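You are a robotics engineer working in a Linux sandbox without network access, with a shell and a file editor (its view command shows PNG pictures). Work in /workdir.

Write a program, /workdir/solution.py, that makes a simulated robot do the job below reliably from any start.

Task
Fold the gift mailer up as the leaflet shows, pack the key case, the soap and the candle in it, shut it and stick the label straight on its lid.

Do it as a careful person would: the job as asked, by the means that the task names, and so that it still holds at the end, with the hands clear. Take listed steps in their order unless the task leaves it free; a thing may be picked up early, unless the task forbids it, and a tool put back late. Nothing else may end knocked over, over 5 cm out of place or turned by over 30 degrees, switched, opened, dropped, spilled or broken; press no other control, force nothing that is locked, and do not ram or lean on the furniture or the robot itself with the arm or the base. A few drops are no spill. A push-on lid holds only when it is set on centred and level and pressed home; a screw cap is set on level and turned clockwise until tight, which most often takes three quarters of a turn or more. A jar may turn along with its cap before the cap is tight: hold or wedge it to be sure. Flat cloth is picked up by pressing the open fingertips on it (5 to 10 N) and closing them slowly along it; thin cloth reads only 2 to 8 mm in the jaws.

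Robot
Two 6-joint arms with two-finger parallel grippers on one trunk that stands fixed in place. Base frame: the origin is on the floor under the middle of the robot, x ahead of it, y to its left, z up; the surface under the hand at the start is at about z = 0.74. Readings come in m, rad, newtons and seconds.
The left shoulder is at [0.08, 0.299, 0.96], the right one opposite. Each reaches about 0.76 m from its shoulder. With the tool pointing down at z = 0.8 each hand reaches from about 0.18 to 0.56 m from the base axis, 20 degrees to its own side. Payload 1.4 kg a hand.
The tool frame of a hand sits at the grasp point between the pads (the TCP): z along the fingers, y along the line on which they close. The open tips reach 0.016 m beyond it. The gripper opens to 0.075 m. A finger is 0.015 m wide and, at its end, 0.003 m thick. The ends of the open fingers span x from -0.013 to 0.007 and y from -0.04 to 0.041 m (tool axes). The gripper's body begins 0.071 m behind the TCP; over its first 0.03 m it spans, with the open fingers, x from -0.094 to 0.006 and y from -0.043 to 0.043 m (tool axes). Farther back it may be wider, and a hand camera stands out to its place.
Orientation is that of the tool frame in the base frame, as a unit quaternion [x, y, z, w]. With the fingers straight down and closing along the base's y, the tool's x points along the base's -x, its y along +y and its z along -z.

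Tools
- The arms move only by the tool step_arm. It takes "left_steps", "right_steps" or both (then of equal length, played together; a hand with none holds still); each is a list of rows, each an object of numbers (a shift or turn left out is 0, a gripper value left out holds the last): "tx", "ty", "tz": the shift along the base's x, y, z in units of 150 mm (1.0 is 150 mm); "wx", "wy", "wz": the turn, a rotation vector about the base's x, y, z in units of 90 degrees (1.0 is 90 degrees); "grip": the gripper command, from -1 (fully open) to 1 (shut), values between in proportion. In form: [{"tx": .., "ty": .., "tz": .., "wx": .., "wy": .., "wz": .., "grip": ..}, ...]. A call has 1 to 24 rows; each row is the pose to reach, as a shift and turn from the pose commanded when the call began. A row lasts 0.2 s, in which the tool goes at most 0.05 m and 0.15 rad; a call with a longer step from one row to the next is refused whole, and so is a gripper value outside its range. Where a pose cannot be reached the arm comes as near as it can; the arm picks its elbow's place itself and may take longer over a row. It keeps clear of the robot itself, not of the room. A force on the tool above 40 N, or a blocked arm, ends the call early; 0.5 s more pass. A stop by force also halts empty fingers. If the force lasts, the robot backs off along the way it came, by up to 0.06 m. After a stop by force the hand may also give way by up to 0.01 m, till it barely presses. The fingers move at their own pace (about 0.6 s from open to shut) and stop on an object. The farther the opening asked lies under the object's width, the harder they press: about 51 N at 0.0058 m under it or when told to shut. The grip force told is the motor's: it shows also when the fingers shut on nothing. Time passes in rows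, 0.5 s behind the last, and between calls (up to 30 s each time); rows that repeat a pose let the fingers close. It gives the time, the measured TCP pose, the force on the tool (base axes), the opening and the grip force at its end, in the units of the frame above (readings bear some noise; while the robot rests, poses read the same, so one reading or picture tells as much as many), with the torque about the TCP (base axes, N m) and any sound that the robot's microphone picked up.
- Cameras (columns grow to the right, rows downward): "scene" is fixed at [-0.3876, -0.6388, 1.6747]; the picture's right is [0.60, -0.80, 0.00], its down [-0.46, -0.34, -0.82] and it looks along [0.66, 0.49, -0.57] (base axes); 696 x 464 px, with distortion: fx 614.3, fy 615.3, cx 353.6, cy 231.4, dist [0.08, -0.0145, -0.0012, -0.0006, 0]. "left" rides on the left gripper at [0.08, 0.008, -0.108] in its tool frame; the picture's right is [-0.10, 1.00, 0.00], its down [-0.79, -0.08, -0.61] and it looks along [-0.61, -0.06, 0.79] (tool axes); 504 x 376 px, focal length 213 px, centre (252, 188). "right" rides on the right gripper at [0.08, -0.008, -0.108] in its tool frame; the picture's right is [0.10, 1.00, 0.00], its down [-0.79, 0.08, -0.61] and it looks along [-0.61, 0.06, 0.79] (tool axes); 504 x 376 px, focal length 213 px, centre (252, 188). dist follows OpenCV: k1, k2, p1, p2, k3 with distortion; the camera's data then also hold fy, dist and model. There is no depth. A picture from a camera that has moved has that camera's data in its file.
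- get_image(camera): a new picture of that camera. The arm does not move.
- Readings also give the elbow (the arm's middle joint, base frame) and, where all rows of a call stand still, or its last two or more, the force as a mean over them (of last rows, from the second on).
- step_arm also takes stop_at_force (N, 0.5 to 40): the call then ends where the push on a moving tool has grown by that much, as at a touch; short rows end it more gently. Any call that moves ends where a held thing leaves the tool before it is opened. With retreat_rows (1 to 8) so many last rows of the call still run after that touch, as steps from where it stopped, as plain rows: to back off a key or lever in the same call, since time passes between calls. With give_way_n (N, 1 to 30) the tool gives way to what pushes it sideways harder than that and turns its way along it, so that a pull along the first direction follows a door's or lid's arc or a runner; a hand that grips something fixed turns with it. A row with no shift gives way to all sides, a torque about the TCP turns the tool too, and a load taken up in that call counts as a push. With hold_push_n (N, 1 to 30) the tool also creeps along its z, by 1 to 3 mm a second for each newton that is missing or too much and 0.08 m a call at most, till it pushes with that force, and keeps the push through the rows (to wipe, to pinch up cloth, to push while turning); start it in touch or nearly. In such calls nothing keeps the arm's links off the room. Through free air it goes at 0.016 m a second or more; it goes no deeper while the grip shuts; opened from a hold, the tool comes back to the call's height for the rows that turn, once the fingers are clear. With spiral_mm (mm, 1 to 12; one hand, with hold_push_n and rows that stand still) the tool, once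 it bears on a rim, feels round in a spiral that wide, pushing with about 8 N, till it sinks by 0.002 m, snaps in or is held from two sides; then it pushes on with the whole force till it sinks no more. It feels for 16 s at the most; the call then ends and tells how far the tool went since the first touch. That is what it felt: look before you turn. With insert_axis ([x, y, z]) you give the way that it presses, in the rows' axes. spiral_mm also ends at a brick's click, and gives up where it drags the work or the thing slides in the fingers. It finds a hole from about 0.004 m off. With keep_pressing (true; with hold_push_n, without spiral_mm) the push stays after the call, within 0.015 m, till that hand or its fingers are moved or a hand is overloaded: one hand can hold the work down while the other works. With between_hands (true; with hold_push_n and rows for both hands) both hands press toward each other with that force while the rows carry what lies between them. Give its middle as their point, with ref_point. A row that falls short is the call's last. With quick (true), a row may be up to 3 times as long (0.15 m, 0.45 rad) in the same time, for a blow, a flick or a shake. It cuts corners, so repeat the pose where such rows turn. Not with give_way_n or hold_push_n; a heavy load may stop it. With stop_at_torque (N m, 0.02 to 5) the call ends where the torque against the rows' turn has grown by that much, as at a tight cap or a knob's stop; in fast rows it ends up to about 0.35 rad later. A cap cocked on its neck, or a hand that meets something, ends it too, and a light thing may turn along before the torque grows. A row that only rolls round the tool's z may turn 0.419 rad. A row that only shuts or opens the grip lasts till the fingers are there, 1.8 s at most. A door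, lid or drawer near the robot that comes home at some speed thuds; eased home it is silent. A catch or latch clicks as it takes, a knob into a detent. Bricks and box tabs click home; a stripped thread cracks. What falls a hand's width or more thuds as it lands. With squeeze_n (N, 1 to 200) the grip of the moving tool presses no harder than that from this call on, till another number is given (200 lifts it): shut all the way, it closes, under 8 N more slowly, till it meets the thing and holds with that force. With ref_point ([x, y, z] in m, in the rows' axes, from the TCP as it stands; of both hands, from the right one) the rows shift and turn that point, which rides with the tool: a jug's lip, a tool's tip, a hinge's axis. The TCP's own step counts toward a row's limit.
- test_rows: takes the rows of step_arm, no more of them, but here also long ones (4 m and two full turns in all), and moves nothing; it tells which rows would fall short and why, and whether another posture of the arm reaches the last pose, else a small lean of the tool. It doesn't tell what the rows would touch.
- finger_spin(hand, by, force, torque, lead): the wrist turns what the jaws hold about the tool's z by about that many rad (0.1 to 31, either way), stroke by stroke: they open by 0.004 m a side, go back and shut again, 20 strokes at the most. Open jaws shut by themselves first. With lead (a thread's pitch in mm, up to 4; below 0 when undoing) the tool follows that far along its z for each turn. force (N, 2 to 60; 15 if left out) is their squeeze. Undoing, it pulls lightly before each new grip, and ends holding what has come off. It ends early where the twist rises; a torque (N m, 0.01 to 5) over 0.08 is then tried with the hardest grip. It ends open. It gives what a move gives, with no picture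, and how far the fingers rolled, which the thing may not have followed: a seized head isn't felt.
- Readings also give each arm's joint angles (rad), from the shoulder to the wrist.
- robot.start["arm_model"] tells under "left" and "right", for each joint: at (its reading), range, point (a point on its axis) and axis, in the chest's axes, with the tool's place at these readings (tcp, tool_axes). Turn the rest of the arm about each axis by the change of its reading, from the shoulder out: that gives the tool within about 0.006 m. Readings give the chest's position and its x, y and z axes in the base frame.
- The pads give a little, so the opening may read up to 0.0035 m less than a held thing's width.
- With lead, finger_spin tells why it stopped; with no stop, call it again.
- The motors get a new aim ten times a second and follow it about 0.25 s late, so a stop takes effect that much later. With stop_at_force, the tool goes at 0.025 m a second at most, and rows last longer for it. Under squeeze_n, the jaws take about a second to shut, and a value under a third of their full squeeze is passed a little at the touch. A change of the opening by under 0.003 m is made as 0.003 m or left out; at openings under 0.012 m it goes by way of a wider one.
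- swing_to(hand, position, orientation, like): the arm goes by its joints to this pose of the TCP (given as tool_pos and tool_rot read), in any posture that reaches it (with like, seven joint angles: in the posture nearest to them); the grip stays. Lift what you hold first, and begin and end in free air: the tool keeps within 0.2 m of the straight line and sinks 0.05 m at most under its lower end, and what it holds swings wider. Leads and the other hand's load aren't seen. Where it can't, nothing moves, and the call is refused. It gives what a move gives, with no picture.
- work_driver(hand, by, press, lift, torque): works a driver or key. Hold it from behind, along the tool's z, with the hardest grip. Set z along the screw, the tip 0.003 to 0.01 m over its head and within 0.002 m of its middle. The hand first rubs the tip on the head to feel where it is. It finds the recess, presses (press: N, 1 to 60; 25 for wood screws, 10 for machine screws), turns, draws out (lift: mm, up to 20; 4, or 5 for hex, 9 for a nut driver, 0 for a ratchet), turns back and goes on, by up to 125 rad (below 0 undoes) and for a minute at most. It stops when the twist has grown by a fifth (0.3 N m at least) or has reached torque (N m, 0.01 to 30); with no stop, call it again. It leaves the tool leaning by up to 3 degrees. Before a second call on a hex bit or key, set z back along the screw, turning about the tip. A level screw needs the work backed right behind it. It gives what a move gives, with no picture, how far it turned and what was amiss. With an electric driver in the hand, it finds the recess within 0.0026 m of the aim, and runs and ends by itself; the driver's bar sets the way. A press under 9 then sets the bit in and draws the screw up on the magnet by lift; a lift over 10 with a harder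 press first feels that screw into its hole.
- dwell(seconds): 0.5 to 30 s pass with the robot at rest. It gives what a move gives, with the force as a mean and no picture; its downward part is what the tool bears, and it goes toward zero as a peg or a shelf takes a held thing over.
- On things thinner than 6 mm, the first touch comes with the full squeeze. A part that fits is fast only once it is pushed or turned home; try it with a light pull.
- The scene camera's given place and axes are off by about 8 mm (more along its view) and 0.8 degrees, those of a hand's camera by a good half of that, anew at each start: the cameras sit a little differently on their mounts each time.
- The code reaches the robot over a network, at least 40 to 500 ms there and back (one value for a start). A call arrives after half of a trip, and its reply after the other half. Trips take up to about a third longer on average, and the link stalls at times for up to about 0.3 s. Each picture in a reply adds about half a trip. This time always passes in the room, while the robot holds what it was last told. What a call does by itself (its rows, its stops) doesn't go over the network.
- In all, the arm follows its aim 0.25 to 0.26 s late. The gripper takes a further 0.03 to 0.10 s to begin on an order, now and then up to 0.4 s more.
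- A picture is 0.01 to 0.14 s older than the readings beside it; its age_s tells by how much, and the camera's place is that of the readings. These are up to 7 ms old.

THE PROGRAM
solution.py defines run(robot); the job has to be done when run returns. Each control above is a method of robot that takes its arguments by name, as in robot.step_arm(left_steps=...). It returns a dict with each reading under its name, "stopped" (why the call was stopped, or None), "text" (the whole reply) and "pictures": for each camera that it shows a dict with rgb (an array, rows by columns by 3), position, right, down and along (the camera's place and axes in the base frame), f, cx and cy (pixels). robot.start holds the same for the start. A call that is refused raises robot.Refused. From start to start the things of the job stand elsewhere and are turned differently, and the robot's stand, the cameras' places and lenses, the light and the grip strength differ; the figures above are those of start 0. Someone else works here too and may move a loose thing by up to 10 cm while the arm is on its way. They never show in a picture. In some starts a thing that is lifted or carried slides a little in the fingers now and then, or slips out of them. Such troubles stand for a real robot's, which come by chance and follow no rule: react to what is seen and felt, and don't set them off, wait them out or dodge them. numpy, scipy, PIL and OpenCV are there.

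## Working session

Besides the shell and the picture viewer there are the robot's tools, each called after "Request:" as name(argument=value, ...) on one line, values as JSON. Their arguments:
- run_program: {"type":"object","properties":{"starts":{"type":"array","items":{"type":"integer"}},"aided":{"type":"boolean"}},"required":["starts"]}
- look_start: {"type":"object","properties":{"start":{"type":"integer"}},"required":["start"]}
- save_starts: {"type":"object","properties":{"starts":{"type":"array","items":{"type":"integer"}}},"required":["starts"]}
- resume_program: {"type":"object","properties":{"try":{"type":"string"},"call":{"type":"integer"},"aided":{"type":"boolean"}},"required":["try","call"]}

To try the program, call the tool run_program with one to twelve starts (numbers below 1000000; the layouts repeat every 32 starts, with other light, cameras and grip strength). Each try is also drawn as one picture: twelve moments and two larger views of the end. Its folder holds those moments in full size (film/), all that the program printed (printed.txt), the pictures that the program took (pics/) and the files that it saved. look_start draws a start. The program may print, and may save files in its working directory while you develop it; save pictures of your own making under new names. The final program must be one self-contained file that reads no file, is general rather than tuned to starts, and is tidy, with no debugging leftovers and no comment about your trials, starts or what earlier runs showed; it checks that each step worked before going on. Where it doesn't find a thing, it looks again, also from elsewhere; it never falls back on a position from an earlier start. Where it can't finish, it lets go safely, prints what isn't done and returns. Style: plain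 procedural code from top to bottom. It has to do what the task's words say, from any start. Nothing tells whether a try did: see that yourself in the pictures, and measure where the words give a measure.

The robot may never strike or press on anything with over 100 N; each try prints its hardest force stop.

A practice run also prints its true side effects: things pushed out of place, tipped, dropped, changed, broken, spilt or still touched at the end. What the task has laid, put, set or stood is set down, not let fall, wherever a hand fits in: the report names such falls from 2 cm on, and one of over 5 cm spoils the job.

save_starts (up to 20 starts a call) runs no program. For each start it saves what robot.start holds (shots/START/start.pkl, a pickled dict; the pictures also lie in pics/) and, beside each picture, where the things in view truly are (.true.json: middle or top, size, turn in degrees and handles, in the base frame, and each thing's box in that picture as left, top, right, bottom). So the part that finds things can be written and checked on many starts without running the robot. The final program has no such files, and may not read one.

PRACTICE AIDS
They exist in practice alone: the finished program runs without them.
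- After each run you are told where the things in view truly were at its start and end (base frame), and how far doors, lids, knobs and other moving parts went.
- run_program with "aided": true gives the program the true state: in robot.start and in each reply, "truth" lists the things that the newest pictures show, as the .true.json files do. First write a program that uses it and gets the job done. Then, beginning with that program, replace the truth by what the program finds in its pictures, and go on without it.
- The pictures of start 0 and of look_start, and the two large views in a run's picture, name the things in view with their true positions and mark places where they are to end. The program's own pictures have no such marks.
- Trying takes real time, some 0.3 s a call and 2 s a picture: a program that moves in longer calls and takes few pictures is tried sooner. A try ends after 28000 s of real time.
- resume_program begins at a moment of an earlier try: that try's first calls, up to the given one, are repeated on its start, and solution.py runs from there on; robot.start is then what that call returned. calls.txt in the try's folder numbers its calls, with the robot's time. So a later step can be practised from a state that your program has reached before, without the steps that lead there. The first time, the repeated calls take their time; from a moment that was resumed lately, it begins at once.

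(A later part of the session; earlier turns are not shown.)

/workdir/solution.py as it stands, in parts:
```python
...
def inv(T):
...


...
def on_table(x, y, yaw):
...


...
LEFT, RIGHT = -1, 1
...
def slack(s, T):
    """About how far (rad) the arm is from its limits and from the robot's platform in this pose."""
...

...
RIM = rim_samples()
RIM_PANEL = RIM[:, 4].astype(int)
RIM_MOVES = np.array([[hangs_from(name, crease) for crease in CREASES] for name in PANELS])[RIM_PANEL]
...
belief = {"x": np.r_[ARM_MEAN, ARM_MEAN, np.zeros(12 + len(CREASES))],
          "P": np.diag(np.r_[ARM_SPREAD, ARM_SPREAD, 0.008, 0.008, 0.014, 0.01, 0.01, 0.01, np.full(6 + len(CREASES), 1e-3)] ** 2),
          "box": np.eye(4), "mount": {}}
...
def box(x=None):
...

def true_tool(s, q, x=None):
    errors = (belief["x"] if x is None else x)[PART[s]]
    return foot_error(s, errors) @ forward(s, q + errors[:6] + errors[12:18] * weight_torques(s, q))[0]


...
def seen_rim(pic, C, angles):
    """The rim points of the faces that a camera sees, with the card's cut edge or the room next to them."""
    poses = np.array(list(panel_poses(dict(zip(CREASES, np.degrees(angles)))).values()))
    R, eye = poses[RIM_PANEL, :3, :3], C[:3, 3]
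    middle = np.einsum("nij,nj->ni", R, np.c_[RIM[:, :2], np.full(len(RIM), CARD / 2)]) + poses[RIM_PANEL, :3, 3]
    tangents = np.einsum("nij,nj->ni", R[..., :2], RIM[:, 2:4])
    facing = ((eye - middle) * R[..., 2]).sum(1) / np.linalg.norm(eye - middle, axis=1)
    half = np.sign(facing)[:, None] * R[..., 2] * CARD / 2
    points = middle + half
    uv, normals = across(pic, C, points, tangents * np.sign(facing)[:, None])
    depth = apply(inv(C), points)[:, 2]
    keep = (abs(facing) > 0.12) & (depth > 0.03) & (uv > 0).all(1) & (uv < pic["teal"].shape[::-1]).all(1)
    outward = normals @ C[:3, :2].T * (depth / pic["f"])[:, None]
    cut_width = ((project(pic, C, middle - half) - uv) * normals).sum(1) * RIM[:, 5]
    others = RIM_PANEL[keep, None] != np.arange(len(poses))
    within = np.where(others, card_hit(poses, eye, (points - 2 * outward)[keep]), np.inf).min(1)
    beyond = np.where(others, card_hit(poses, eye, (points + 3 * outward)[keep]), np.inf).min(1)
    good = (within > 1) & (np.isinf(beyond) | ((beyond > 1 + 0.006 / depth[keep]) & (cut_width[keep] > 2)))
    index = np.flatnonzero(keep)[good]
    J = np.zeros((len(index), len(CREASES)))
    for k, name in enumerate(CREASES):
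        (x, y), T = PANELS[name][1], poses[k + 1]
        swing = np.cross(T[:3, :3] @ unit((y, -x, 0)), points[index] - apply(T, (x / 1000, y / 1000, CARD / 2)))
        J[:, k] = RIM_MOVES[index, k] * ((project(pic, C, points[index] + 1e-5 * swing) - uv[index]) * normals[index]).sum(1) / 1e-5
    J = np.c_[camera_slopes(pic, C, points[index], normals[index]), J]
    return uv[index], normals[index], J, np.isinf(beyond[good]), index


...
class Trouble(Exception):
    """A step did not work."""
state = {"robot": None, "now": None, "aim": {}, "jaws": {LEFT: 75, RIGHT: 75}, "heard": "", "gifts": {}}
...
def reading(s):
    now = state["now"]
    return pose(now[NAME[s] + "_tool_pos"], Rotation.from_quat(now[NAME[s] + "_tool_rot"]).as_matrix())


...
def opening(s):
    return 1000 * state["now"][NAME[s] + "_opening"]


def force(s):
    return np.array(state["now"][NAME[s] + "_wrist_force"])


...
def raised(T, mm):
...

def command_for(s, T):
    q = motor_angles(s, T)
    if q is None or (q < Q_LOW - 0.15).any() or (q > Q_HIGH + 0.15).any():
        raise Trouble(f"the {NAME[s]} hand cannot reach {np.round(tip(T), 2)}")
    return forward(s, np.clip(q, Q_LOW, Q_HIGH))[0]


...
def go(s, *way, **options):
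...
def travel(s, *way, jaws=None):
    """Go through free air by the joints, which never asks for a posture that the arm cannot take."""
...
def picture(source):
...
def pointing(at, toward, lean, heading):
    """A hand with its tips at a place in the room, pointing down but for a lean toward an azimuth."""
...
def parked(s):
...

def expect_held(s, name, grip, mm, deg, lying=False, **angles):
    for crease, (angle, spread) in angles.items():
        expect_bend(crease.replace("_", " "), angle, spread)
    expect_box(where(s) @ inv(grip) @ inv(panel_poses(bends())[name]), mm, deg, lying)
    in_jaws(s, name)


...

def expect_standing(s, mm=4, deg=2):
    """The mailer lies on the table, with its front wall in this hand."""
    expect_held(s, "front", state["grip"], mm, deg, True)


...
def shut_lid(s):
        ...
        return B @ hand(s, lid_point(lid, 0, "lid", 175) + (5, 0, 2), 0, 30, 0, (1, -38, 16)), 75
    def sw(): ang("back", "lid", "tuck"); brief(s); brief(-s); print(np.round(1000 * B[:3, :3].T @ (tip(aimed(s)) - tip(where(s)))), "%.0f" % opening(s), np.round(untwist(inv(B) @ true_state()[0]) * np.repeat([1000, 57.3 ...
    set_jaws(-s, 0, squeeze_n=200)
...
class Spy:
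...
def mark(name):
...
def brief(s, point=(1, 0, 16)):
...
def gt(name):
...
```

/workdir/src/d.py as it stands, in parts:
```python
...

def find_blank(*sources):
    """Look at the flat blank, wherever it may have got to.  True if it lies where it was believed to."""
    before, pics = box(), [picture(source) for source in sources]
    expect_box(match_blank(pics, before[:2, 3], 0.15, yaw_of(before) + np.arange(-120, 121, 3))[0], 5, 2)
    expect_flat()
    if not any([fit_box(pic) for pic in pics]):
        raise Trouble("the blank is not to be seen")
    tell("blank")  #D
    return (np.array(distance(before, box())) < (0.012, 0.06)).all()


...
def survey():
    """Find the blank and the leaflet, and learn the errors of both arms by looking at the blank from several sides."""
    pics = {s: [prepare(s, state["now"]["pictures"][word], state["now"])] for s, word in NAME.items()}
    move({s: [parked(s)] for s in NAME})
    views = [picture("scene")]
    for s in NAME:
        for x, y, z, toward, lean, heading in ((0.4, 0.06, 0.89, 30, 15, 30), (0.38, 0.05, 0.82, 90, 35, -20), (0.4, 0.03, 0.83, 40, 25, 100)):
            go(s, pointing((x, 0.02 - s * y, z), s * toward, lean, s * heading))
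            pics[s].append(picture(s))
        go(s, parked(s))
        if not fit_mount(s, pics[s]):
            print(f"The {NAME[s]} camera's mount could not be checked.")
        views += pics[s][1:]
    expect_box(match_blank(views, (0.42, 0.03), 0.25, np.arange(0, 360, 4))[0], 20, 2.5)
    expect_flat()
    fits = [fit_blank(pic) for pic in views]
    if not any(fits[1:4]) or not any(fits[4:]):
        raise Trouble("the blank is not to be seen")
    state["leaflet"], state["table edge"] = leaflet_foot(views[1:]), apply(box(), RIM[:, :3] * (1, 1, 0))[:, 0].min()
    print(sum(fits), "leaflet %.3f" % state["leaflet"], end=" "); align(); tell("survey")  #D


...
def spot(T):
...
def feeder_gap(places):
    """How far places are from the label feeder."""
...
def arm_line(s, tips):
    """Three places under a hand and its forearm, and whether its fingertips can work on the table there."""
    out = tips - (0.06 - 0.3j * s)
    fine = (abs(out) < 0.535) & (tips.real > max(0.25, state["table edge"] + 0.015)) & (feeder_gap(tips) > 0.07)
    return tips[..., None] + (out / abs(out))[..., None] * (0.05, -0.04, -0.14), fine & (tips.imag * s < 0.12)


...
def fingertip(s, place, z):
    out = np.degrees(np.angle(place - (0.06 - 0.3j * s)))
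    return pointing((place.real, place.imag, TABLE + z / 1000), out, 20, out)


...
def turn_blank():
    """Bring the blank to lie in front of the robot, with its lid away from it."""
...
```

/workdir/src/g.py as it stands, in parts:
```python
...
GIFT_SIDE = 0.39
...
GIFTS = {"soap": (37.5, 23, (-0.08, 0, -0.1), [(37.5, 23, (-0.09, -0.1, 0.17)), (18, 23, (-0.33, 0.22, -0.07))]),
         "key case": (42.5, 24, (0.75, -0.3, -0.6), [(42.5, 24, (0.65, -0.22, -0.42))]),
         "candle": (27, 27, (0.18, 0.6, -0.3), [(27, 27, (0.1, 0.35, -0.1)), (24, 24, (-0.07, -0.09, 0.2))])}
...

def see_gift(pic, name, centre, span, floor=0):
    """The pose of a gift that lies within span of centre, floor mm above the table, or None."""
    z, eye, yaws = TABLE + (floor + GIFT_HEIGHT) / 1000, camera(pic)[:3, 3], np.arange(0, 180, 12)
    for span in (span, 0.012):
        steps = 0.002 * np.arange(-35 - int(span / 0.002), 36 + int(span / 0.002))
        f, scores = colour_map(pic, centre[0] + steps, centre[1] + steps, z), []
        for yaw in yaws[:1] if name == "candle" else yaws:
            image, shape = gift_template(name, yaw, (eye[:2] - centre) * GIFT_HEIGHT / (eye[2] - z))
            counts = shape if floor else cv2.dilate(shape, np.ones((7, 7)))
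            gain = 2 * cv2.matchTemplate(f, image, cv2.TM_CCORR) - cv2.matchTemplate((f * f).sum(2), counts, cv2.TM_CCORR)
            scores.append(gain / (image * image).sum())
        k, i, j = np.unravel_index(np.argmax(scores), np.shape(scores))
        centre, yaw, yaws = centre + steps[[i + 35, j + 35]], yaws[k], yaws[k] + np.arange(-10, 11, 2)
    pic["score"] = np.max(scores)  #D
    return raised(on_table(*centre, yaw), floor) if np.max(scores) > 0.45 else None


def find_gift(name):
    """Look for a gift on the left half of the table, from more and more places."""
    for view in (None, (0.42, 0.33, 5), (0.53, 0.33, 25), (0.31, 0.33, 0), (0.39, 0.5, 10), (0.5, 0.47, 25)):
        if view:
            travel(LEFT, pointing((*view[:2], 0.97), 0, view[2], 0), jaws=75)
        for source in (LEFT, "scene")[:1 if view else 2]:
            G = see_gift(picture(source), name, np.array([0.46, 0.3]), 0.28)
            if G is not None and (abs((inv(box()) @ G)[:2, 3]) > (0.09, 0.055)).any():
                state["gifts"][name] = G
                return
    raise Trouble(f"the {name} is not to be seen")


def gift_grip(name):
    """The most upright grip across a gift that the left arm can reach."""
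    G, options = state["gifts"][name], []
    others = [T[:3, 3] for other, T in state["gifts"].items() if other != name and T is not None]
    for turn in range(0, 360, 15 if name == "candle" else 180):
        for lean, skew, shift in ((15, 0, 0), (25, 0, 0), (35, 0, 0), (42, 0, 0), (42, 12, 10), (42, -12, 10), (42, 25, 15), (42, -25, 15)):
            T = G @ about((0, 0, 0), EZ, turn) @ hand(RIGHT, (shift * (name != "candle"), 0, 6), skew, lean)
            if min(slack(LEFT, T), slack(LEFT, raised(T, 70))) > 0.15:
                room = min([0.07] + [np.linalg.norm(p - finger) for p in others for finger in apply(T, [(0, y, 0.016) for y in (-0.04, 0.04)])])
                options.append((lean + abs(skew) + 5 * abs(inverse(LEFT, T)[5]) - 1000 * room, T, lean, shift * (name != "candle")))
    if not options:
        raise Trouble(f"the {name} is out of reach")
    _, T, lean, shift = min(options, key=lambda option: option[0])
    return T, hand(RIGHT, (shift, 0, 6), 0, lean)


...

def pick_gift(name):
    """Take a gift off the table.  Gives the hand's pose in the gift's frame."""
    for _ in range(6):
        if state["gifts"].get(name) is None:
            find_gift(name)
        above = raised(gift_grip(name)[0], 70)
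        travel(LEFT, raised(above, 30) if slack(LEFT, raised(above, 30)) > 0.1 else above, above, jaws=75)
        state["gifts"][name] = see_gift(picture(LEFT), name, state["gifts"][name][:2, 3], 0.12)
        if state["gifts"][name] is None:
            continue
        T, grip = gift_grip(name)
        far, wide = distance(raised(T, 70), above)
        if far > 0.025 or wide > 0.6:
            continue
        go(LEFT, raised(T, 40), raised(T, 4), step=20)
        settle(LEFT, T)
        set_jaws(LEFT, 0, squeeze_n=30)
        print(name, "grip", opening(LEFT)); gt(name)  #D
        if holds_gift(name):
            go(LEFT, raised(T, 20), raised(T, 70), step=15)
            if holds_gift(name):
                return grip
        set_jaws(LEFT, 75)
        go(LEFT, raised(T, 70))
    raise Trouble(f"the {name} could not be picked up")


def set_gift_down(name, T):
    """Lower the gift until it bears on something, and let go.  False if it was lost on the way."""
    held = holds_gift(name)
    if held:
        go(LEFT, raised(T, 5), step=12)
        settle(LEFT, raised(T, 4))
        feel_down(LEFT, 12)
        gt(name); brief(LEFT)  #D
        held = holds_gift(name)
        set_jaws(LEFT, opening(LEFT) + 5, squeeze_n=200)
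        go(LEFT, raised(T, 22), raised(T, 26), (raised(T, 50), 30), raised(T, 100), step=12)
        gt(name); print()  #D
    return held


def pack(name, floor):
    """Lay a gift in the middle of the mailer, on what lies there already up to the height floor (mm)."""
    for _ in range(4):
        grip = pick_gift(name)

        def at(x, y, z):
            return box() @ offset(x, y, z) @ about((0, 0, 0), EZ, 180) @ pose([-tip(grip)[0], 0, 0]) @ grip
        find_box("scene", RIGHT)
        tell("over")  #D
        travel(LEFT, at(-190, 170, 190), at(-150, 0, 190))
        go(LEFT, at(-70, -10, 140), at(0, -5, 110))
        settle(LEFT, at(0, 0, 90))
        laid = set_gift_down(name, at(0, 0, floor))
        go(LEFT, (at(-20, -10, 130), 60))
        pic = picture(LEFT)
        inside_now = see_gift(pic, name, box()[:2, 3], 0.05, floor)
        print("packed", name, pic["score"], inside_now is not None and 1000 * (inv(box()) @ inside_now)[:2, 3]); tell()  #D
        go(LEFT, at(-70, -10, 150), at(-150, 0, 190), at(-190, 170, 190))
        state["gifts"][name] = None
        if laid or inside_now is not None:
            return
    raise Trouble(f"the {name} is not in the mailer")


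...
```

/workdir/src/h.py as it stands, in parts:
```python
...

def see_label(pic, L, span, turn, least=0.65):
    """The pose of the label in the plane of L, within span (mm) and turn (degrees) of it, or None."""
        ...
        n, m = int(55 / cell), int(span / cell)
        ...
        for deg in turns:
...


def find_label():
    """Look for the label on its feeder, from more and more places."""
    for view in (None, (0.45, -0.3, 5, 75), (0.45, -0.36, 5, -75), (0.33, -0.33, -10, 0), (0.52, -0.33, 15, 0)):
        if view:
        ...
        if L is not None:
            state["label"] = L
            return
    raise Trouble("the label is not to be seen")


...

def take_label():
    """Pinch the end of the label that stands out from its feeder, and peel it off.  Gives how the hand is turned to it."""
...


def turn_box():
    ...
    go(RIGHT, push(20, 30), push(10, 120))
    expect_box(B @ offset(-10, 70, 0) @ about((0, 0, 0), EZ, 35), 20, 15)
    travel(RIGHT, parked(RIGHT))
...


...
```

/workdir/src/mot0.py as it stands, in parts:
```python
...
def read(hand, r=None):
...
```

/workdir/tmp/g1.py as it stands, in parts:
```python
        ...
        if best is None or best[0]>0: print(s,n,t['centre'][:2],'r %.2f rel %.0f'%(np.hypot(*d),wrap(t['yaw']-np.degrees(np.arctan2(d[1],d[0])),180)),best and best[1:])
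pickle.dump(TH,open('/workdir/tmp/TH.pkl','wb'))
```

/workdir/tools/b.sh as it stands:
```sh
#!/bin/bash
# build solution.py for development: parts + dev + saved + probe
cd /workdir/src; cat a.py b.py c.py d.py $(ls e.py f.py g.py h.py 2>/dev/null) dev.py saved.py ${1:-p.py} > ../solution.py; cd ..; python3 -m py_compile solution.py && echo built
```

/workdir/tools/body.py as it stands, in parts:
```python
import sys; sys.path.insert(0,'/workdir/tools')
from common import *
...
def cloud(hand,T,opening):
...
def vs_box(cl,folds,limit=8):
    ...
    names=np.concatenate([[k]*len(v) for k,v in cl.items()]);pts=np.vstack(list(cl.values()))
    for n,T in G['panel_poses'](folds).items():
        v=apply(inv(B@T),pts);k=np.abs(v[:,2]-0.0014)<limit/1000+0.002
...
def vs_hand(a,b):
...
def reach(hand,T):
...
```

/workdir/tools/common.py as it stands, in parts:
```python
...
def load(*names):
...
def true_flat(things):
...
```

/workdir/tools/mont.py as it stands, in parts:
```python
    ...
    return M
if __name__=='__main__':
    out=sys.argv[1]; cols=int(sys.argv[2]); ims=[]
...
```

View /workdir/tmp/m.png

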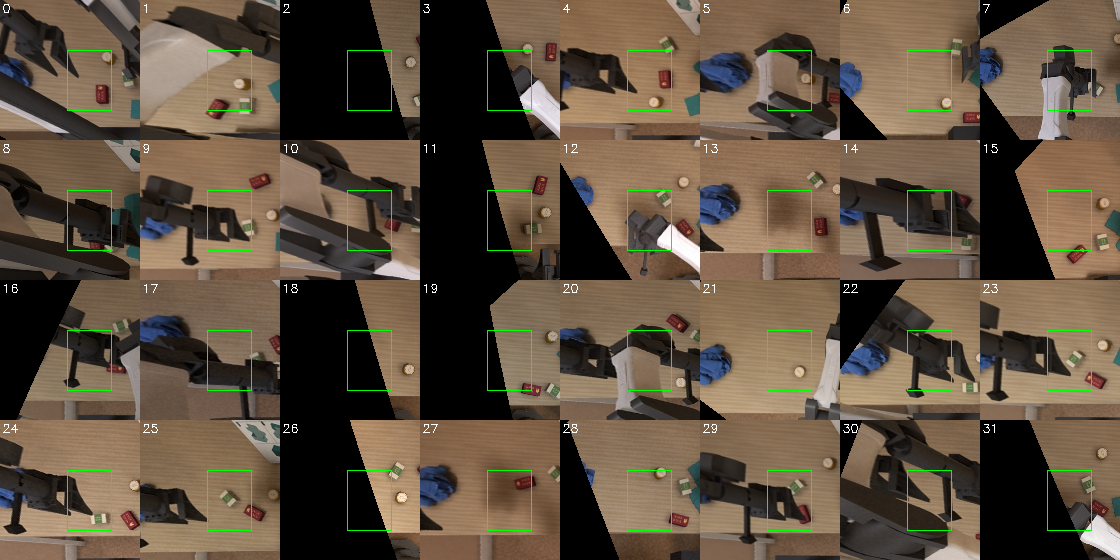

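```bash
cd /workdir && python3 - <<'E'
import re
s=open('src/g.py').read()
a=s.index('def find_gift(name):');b=s.index('def gift_grip(name):')
s=s[:a]+'''def find_gifts(*names):
    """Look for gifts on the left half of the table, from more and more places."""
    missing = set(names)
    for view in (None, (0.42, 0.33, 5), (0.53, 0.33, 25), (0.31, 0.33, 0), (0.39, 0.5, 10), (0.5, 0.47, 25), (0.35, 0.12, 0), (0.5, 0.12, 20)):
        if view:
            travel(LEFT, pointing((*view[:2], 0.97), 0, view[2], 0), jaws=75)
        pic = picture(LEFT)
        for name in sorted(missing):
            G = see_gift(pic, name, np.array([0.46, 0.33]), 0.3)
            if G is not None and (abs((inv(box()) @ G)[:2, 3]) > (0.09, 0.055)).any():
                state["gifts"][name] = G
                missing.remove(name)
        if not missing:
            return
    raise Trouble(f"the {min(missing)} is not to be seen")


'''+s[b:]
s=s.replace('find_gift(name)','find_gifts(name)')
s=s.replace('def pick_gift(name):\n    """Take a gift off the table.  Gives','def pick_gift(name, height):\n    """Lift a gift so many mm off the table.  Gives')
s=s.replace('go(LEFT, raised(T, 20), raised(T, 70), step=15)','go(LEFT, raised(T, 20), raised(T, height), step=15)')
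s=s.replace('grip = pick_gift(name)\n','grip = pick_gift(name, 70)\n')
a=s.index('def pack(name, floor):')
s=s[:a]+'''def park_gift(name):
    """Set a gift down in a free place farther to the left, out of the blank's way."""
    grip, start = pick_gift(name, 32), spot(state["gifts"][name])
    others = [spot(G) for other, G in state["gifts"].items() if other != name and G is not None]
    place = max((x + 1j * y for x in (0.35, 0.4, 0.45, 0.5) for y in (0.455, 0.51, 0.565)),
                key=lambda p: min([0.115] + [abs(p - other) for other in others]) - 0.02 * abs(p - start))
    G = on_table(place.real, place.imag, np.degrees(np.angle(0.06 + 0.3j - place)))
    go(LEFT, raised(G @ grip, 32), step=20)
    state["gifts"][name] = G if set_gift_down(name, G @ grip) else None


def park_gifts():
    for _ in range(12):
        missing = [name for name in GIFTS if state["gifts"].get(name) is None]
        if missing:
            find_gifts(*missing)
        in_the_way = [name for name in GIFTS if state["gifts"][name][1, 3] < GIFT_SIDE + 0.04]
        if not in_the_way:
            return
        park_gift(max(in_the_way, key=lambda name: state["gifts"][name][1, 3]))
    raise Trouble("the gifts could not be moved out of the way")


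'''+s[a:]
s=s.replace('''        print(name, "grip", opening(LEFT)); gt(name)  #D''','''        print(name[:3], "%.0f" % opening(LEFT), end=" "); gt(name)  #D''')
s=s.replace('''        gt(name); brief(LEFT)  #D\n''','').replace('''        gt(name); print()  #D\n''','''        print()  #D\n''')
open('src/g.py','w').write(s)

s=open('src/h.py').read()
s=s.replace('''    for view in (None, (0.45, -0.3, 5, 75), (0.45, -0.36, 5, -75), (0.33, -0.33, -10, 0), (0.52, -0.33, 15, 0)):''','''    for view in ((0.4, -0.33, 0, 0), None, (0.3, -0.33, -12, 0), (0.52, -0.33, 10, 0), (0.45, -0.3, 5, 75), (0.45, -0.36, 5, -75)):''')
s=s.replace('''            state["label"] = L\n            return''','''            state["label"] = L\n            print("label", view, "%.2f %.2f" % (*L[:2, 3],))  #D\n            return''')
open('src/h.py','w').write(s)
E
cat > src/p.py <<'E'
@guarded
def run(robot):
    begin(Spy(robot)); survey(); find_label(); travel(RIGHT, parked(RIGHT)); park_gifts(); mark("parked")
    turn_blank(); mark("turned")
E
cat > tools/dry.py <<'E'
"""dry.py [layouts...]: run solution.py's probe on a kinematic stand-in, and report reach and clearance."""
import sys; sys.path.insert(0,'/workdir/tools')
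import body, common, numpy as np, inspect, io, contextlib, pickle, os, collections
from scipy.spatial.transform import Rotation as Rot
BOX=float(os.environ.get('BOX',0));FING=os.environ.get('FING');SRC=open('/workdir/solution.py').read();src=SRC.split('\n')
TH=pickle.load(open('/workdir/tmp/TH.pkl','rb'))
FOOT=[.64,.68,.76,.73,.68,.735,.66,.73,.70,.72,.73,.80,.78,.78,.78,.645,.735,.80,.735,.71,.755,.66,.715,.70,.78,.645,.765,.76,.765,.765,.665,.785]
REP=collections.defaultdict(list)
def one(N):
    g={};exec(compile(SRC,'solution.py','exec'),g);S=g['state'];t=TH[N];A,inv=g['apply'],g['inv']
    LAB=g['raised'](g['on_table'](*t['label']['centre'][:2],t['label']['yaw']),75);F=inv(LAB@g['offset'](0,26,-37.5))
    def say(kind,val,note=''): REP[(line(),kind)].append((val,N,note))
    def now():
        r={'stopped':None,'text':'','truth':[],'time':0}
        for s,T in S['aim'].items():
            h=g['NAME'][s];r.update({h+'_tool_pos':T[:3,3],h+'_tool_rot':Rot.from_matrix(T[:3,:3]).as_quat(),h+'_opening':max(S['jaws'][s]/1000,0.002),h+'_wrist_force':np.zeros(3)})
        return r
    def line():
        f=sys._getframe()
        while f.f_code.co_filename!='solution.py' or f.f_code.co_name in('play','move','go','travel','set_jaws','settle','feel_down','steer','look','expect_held','expect_standing'): f=f.f_back
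        return f.f_lineno
    def room(tag,P):
        d=1000*np.linalg.norm(np.maximum(0,abs(A(F,P))-(0.06,0.059,0.0375)),axis=1).min()
        if d<20 and 'label' not in src[line()-1] and not S.get('at label'): say(tag+' feeder',d)
        k=abs(P[:,1]-0.03)<0.25
        if k.any():
            d=1000*(FOOT[N]+0.35*(P[k,2]-0.74)-P[k,0]).min()
            if d<15: say(tag+' leaflet',d)
    def play(paths,**o):
        S['heard']+='click'
        for s,p in paths.items():
            sl=[body.slack(s,T) for T,_ in p];k=int(np.argmin(sl))
            if sl[k]<0.06: say(f'{s} slack',sl[k],body.reach(s,p[k][0]))
            for a,b in zip([S['aim'][s]]+[k[0] for k in p],[k[0] for k in p]):
                d,a=g['distance'](a,b)
                if d>0.05 or a>0.15: say('LONG ROW',-max(d/0.05,a/0.15));break
        n=len(next(iter(paths.values())));best=(999,);body.belief.update(g['belief'])
        for i in sorted({*range(0,n,3),n-1}):
            T={s:paths[s][i] if s in paths else (S['aim'][s],S['jaws'][s]) for s in(-1,1)}
            C={s:body.cloud(s,g['true_tool'](s,g['inverse'](s,T[s][0])),round(T[s][1]/1000,2)) for s in T}
            if np.linalg.norm(T[-1][0][:3,3]-T[1][0][:3,3])<0.4: best=min(best,body.vs_hand(*C.values()))
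            for s in paths:
                room(str(s),np.vstack(list(C[s].values())))
                if BOX:
                    for k,v in body.vs_box(C[s],g['bends'](),BOX).items():
                        if k[:3]!='tip' and (k[:2] not in('f+','f-') or FING): say(f'{s}{k}',v)
        if best[0]<25: say('hands',*best)
        for s,p in paths.items(): S['aim'][s],S['jaws'][s]=p[-1]
        S['now']=now()
    def look(*a):
        T=np.array(list(g['panel_poses'](g['bends']()).values()))[g['RIM_PANEL']]
        room('card',A(g['box'](),np.einsum('nij,nj->ni',T[:,:3,:2],g['RIM'][:,:2])+T[:,:3,3]));return True
    class R:
        start=None;Refused=None
        def dwell(s,**k): return now()
        def swing_to(s,**k): return now()
    g.update(play=play,Spy=lambda r:r)
    def see_gift(pic,name,c,span,floor=0):
        G=S['gifts'].get(name);return G if G is not None else g['on_table'](*t[name]['centre'][:2],t[name]['yaw'])
    g['see_gift']=see_gift;g['see_label']=lambda pic,L,span,*a,**k:LAB if span>100 else L
    for n in 'lt gt picture save tell ang brief align'.split(): g[n]=lambda *a,**k:{'score':1}
    for n in 'holds_gift card_in fit_box fit_blank'.split(): g[n]=lambda *a,**k:True
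    g['find_box']=g['look']=g['find_blank']=look
    r0=g['restore'];tl=g['take_label']
    def restore(robot):
        r0(robot);S['now']=now();S.setdefault('leaflet',FOOT[N])
    def begin(robot):
        S['robot']=robot;S['aim']={s:g['parked'](s) for s in(-1,1)};S['now']=now()
    def survey():
        g['expect_box'](common.true_flat(list(t.values())),1,1);S['leaflet']=FOOT[N];S['table edge']=A(g['box'](),g['RIM'][:,:3]*(1,1,0))[:,0].min()
    def take_label():
        S['at label']=1;r=tl();S['at label']=0;return r
    g.update(restore=restore,begin=begin,survey=survey,take_label=take_label)
    g["true_state"]=lambda:(None,{})
    exec(open('/workdir/tools/stubs.py').read(),g)
    try:
        with contextlib.redirect_stdout(io.StringIO()): g['run'].inner(R())
    except Exception as e:
        import traceback;REP[([f.lineno for f in traceback.extract_tb(e.__traceback__) if f.filename=='solution.py' and f.name not in('play','move','go','travel','command_for','<listcomp>')][-1],'EXC')].append((0,N,repr(e)[:90]))
def job(N): REP.clear();one(N);return dict(REP)
if __name__=='__main__':
    import multiprocessing as mp
    Ns=[int(a) for a in sys.argv[1:]] or range(32);ALL=collections.defaultdict(list)
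    for r in mp.Pool(2).map(job,Ns,1):
        for k,v in r.items(): ALL[k]+=v
    for (l,kind),v in sorted(ALL.items()):
        v.sort();L=list(dict.fromkeys(k[1] for k in v));print(l,kind,'%.2f'%v[0][0],v[0][2],L[:6],len(L),'|',src[l-1].strip()[:70])
    print('dry done')
E
touch tools/stubs.py; echo "SAVED = b''" > /dev/null; tools/b.sh && time OMP_NUM_THREADS=1 OPENBLAS_NUM_THREADS=1 python3 tools/dry.py
```

```text
built
878 card feeder 10.92  [14, 19, 29] 3 | if not find_blank("scene", s, -s):
878 card leaflet -6.98  [8] 1 | if not find_blank("scene", s, -s):
881 1 feeder 5.91  [6, 25] 2 | move({-s: [fingertip(-s, pivot, z) for z in (12, 0)], s: [fingertip(s,
883 1 feeder 5.91  [6, 25] 2 | go(s, *[fingertip(s, at, 2) for at in arc], step=4, hold_push_n=1)
899 card feeder 10.35  [7, 14, 5, 22, 19, 29] 6 | find_blank("scene", LEFT, RIGHT)
899 card leaflet -6.98  [8, 22] 2 | find_blank("scene", LEFT, RIGHT)
1512 1 slack 0.05 J4:0.05  [0, 1, 2, 3, 4, 5] 32 | travel(RIGHT, pointing((*view[:2], 0.98), 0, *view[2:]), jaws=75)
dry done
real	0m58.249s
user	1m29.824s
sys	0m0.240s
```

```bash
cd /workdir && python3 - <<'E'
s=open('src/d.py').read()
s=s.replace('''    fine = (abs(out) < 0.535) & (tips.real > max(0.25, state["table edge"] + 0.015)) & (feeder_gap(tips) > 0.07)
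    return tips[..., None] + (out / abs(out))[..., None] * (0.05, -0.04, -0.14), fine & (tips.imag * s < 0.12)''','''    line = tips[..., None] + (out / abs(out))[..., None] * (0.05, -0.04, -0.14)
    fine = (abs(out) < 0.535) & (tips.real > max(0.25, state["table edge"] + 0.015)) & (tips.imag * s < 0.12)
    return line, fine & (feeder_gap(line[..., :2]).min(-1) > 0.06)''')
open('src/d.py','w').write(s)
s=open('src/h.py').read()
s=s.replace('(0.4, -0.33, 0, 0), None','(0.41, -0.33, 6, 0), None')
open('src/h.py','w').write(s)
E
sed -i 's/^import sys; sys.path.insert(0,.\/workdir\/tools.)$/import os; os.environ.update(OMP_NUM_THREADS="1",OPENBLAS_NUM_THREADS="1")\n&/' tools/dry.py; tools/b.sh && python3 tmp/r2.py | grep -c STUCK;  python3 tools/dry.py 6 25 29 8
```

```text
built
0
879 card feeder 18.94  [29] 1 | if not find_blank("scene", s, -s):
879 card leaflet 4.31  [8] 1 | if not find_blank("scene", s, -s):
882 1 feeder 5.91  [6, 25] 2 | move({-s: [fingertip(-s, pivot, z) for z in (12, 0)], s: [fingertip(s,
884 1 feeder 5.91  [6, 25] 2 | go(s, *[fingertip(s, at, 2) for at in arc], step=4, hold_push_n=1)
900 card feeder 18.94  [29] 1 | find_blank("scene", LEFT, RIGHT)
900 card leaflet 4.31  [8] 1 | find_blank("scene", LEFT, RIGHT)
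dry done
```

```bash
cd /workdir && sed -i 's/TABLE + z \/ 1000), out, 20, out)/TABLE + z \/ 1000), out, 15, out)/; s/(abs(out) < 0.535)/(abs(out) < 0.53)/' src/d.py && tools/b.sh && python3 tmp/r2.py | grep -c STUCK;  python3 tools/dry.py
```

```text
built
0
879 card feeder 10.92  [14, 19, 29] 3 | if not find_blank("scene", s, -s):
879 card leaflet 4.31  [8] 1 | if not find_blank("scene", s, -s):
882 1 feeder 17.29  [6, 25] 2 | move({-s: [fingertip(-s, pivot, z) for z in (12, 0)], s: [fingertip(s,
884 1 feeder 17.56  [25, 6] 2 | go(s, *[fingertip(s, at, 2) for at in arc], step=4, hold_push_n=1)
900 card feeder 10.35  [7, 14, 5, 22, 19, 29] 6 | find_blank("scene", LEFT, RIGHT)
900 card leaflet 4.28  [22, 8] 2 | find_blank("scene", LEFT, RIGHT)
dry done
```

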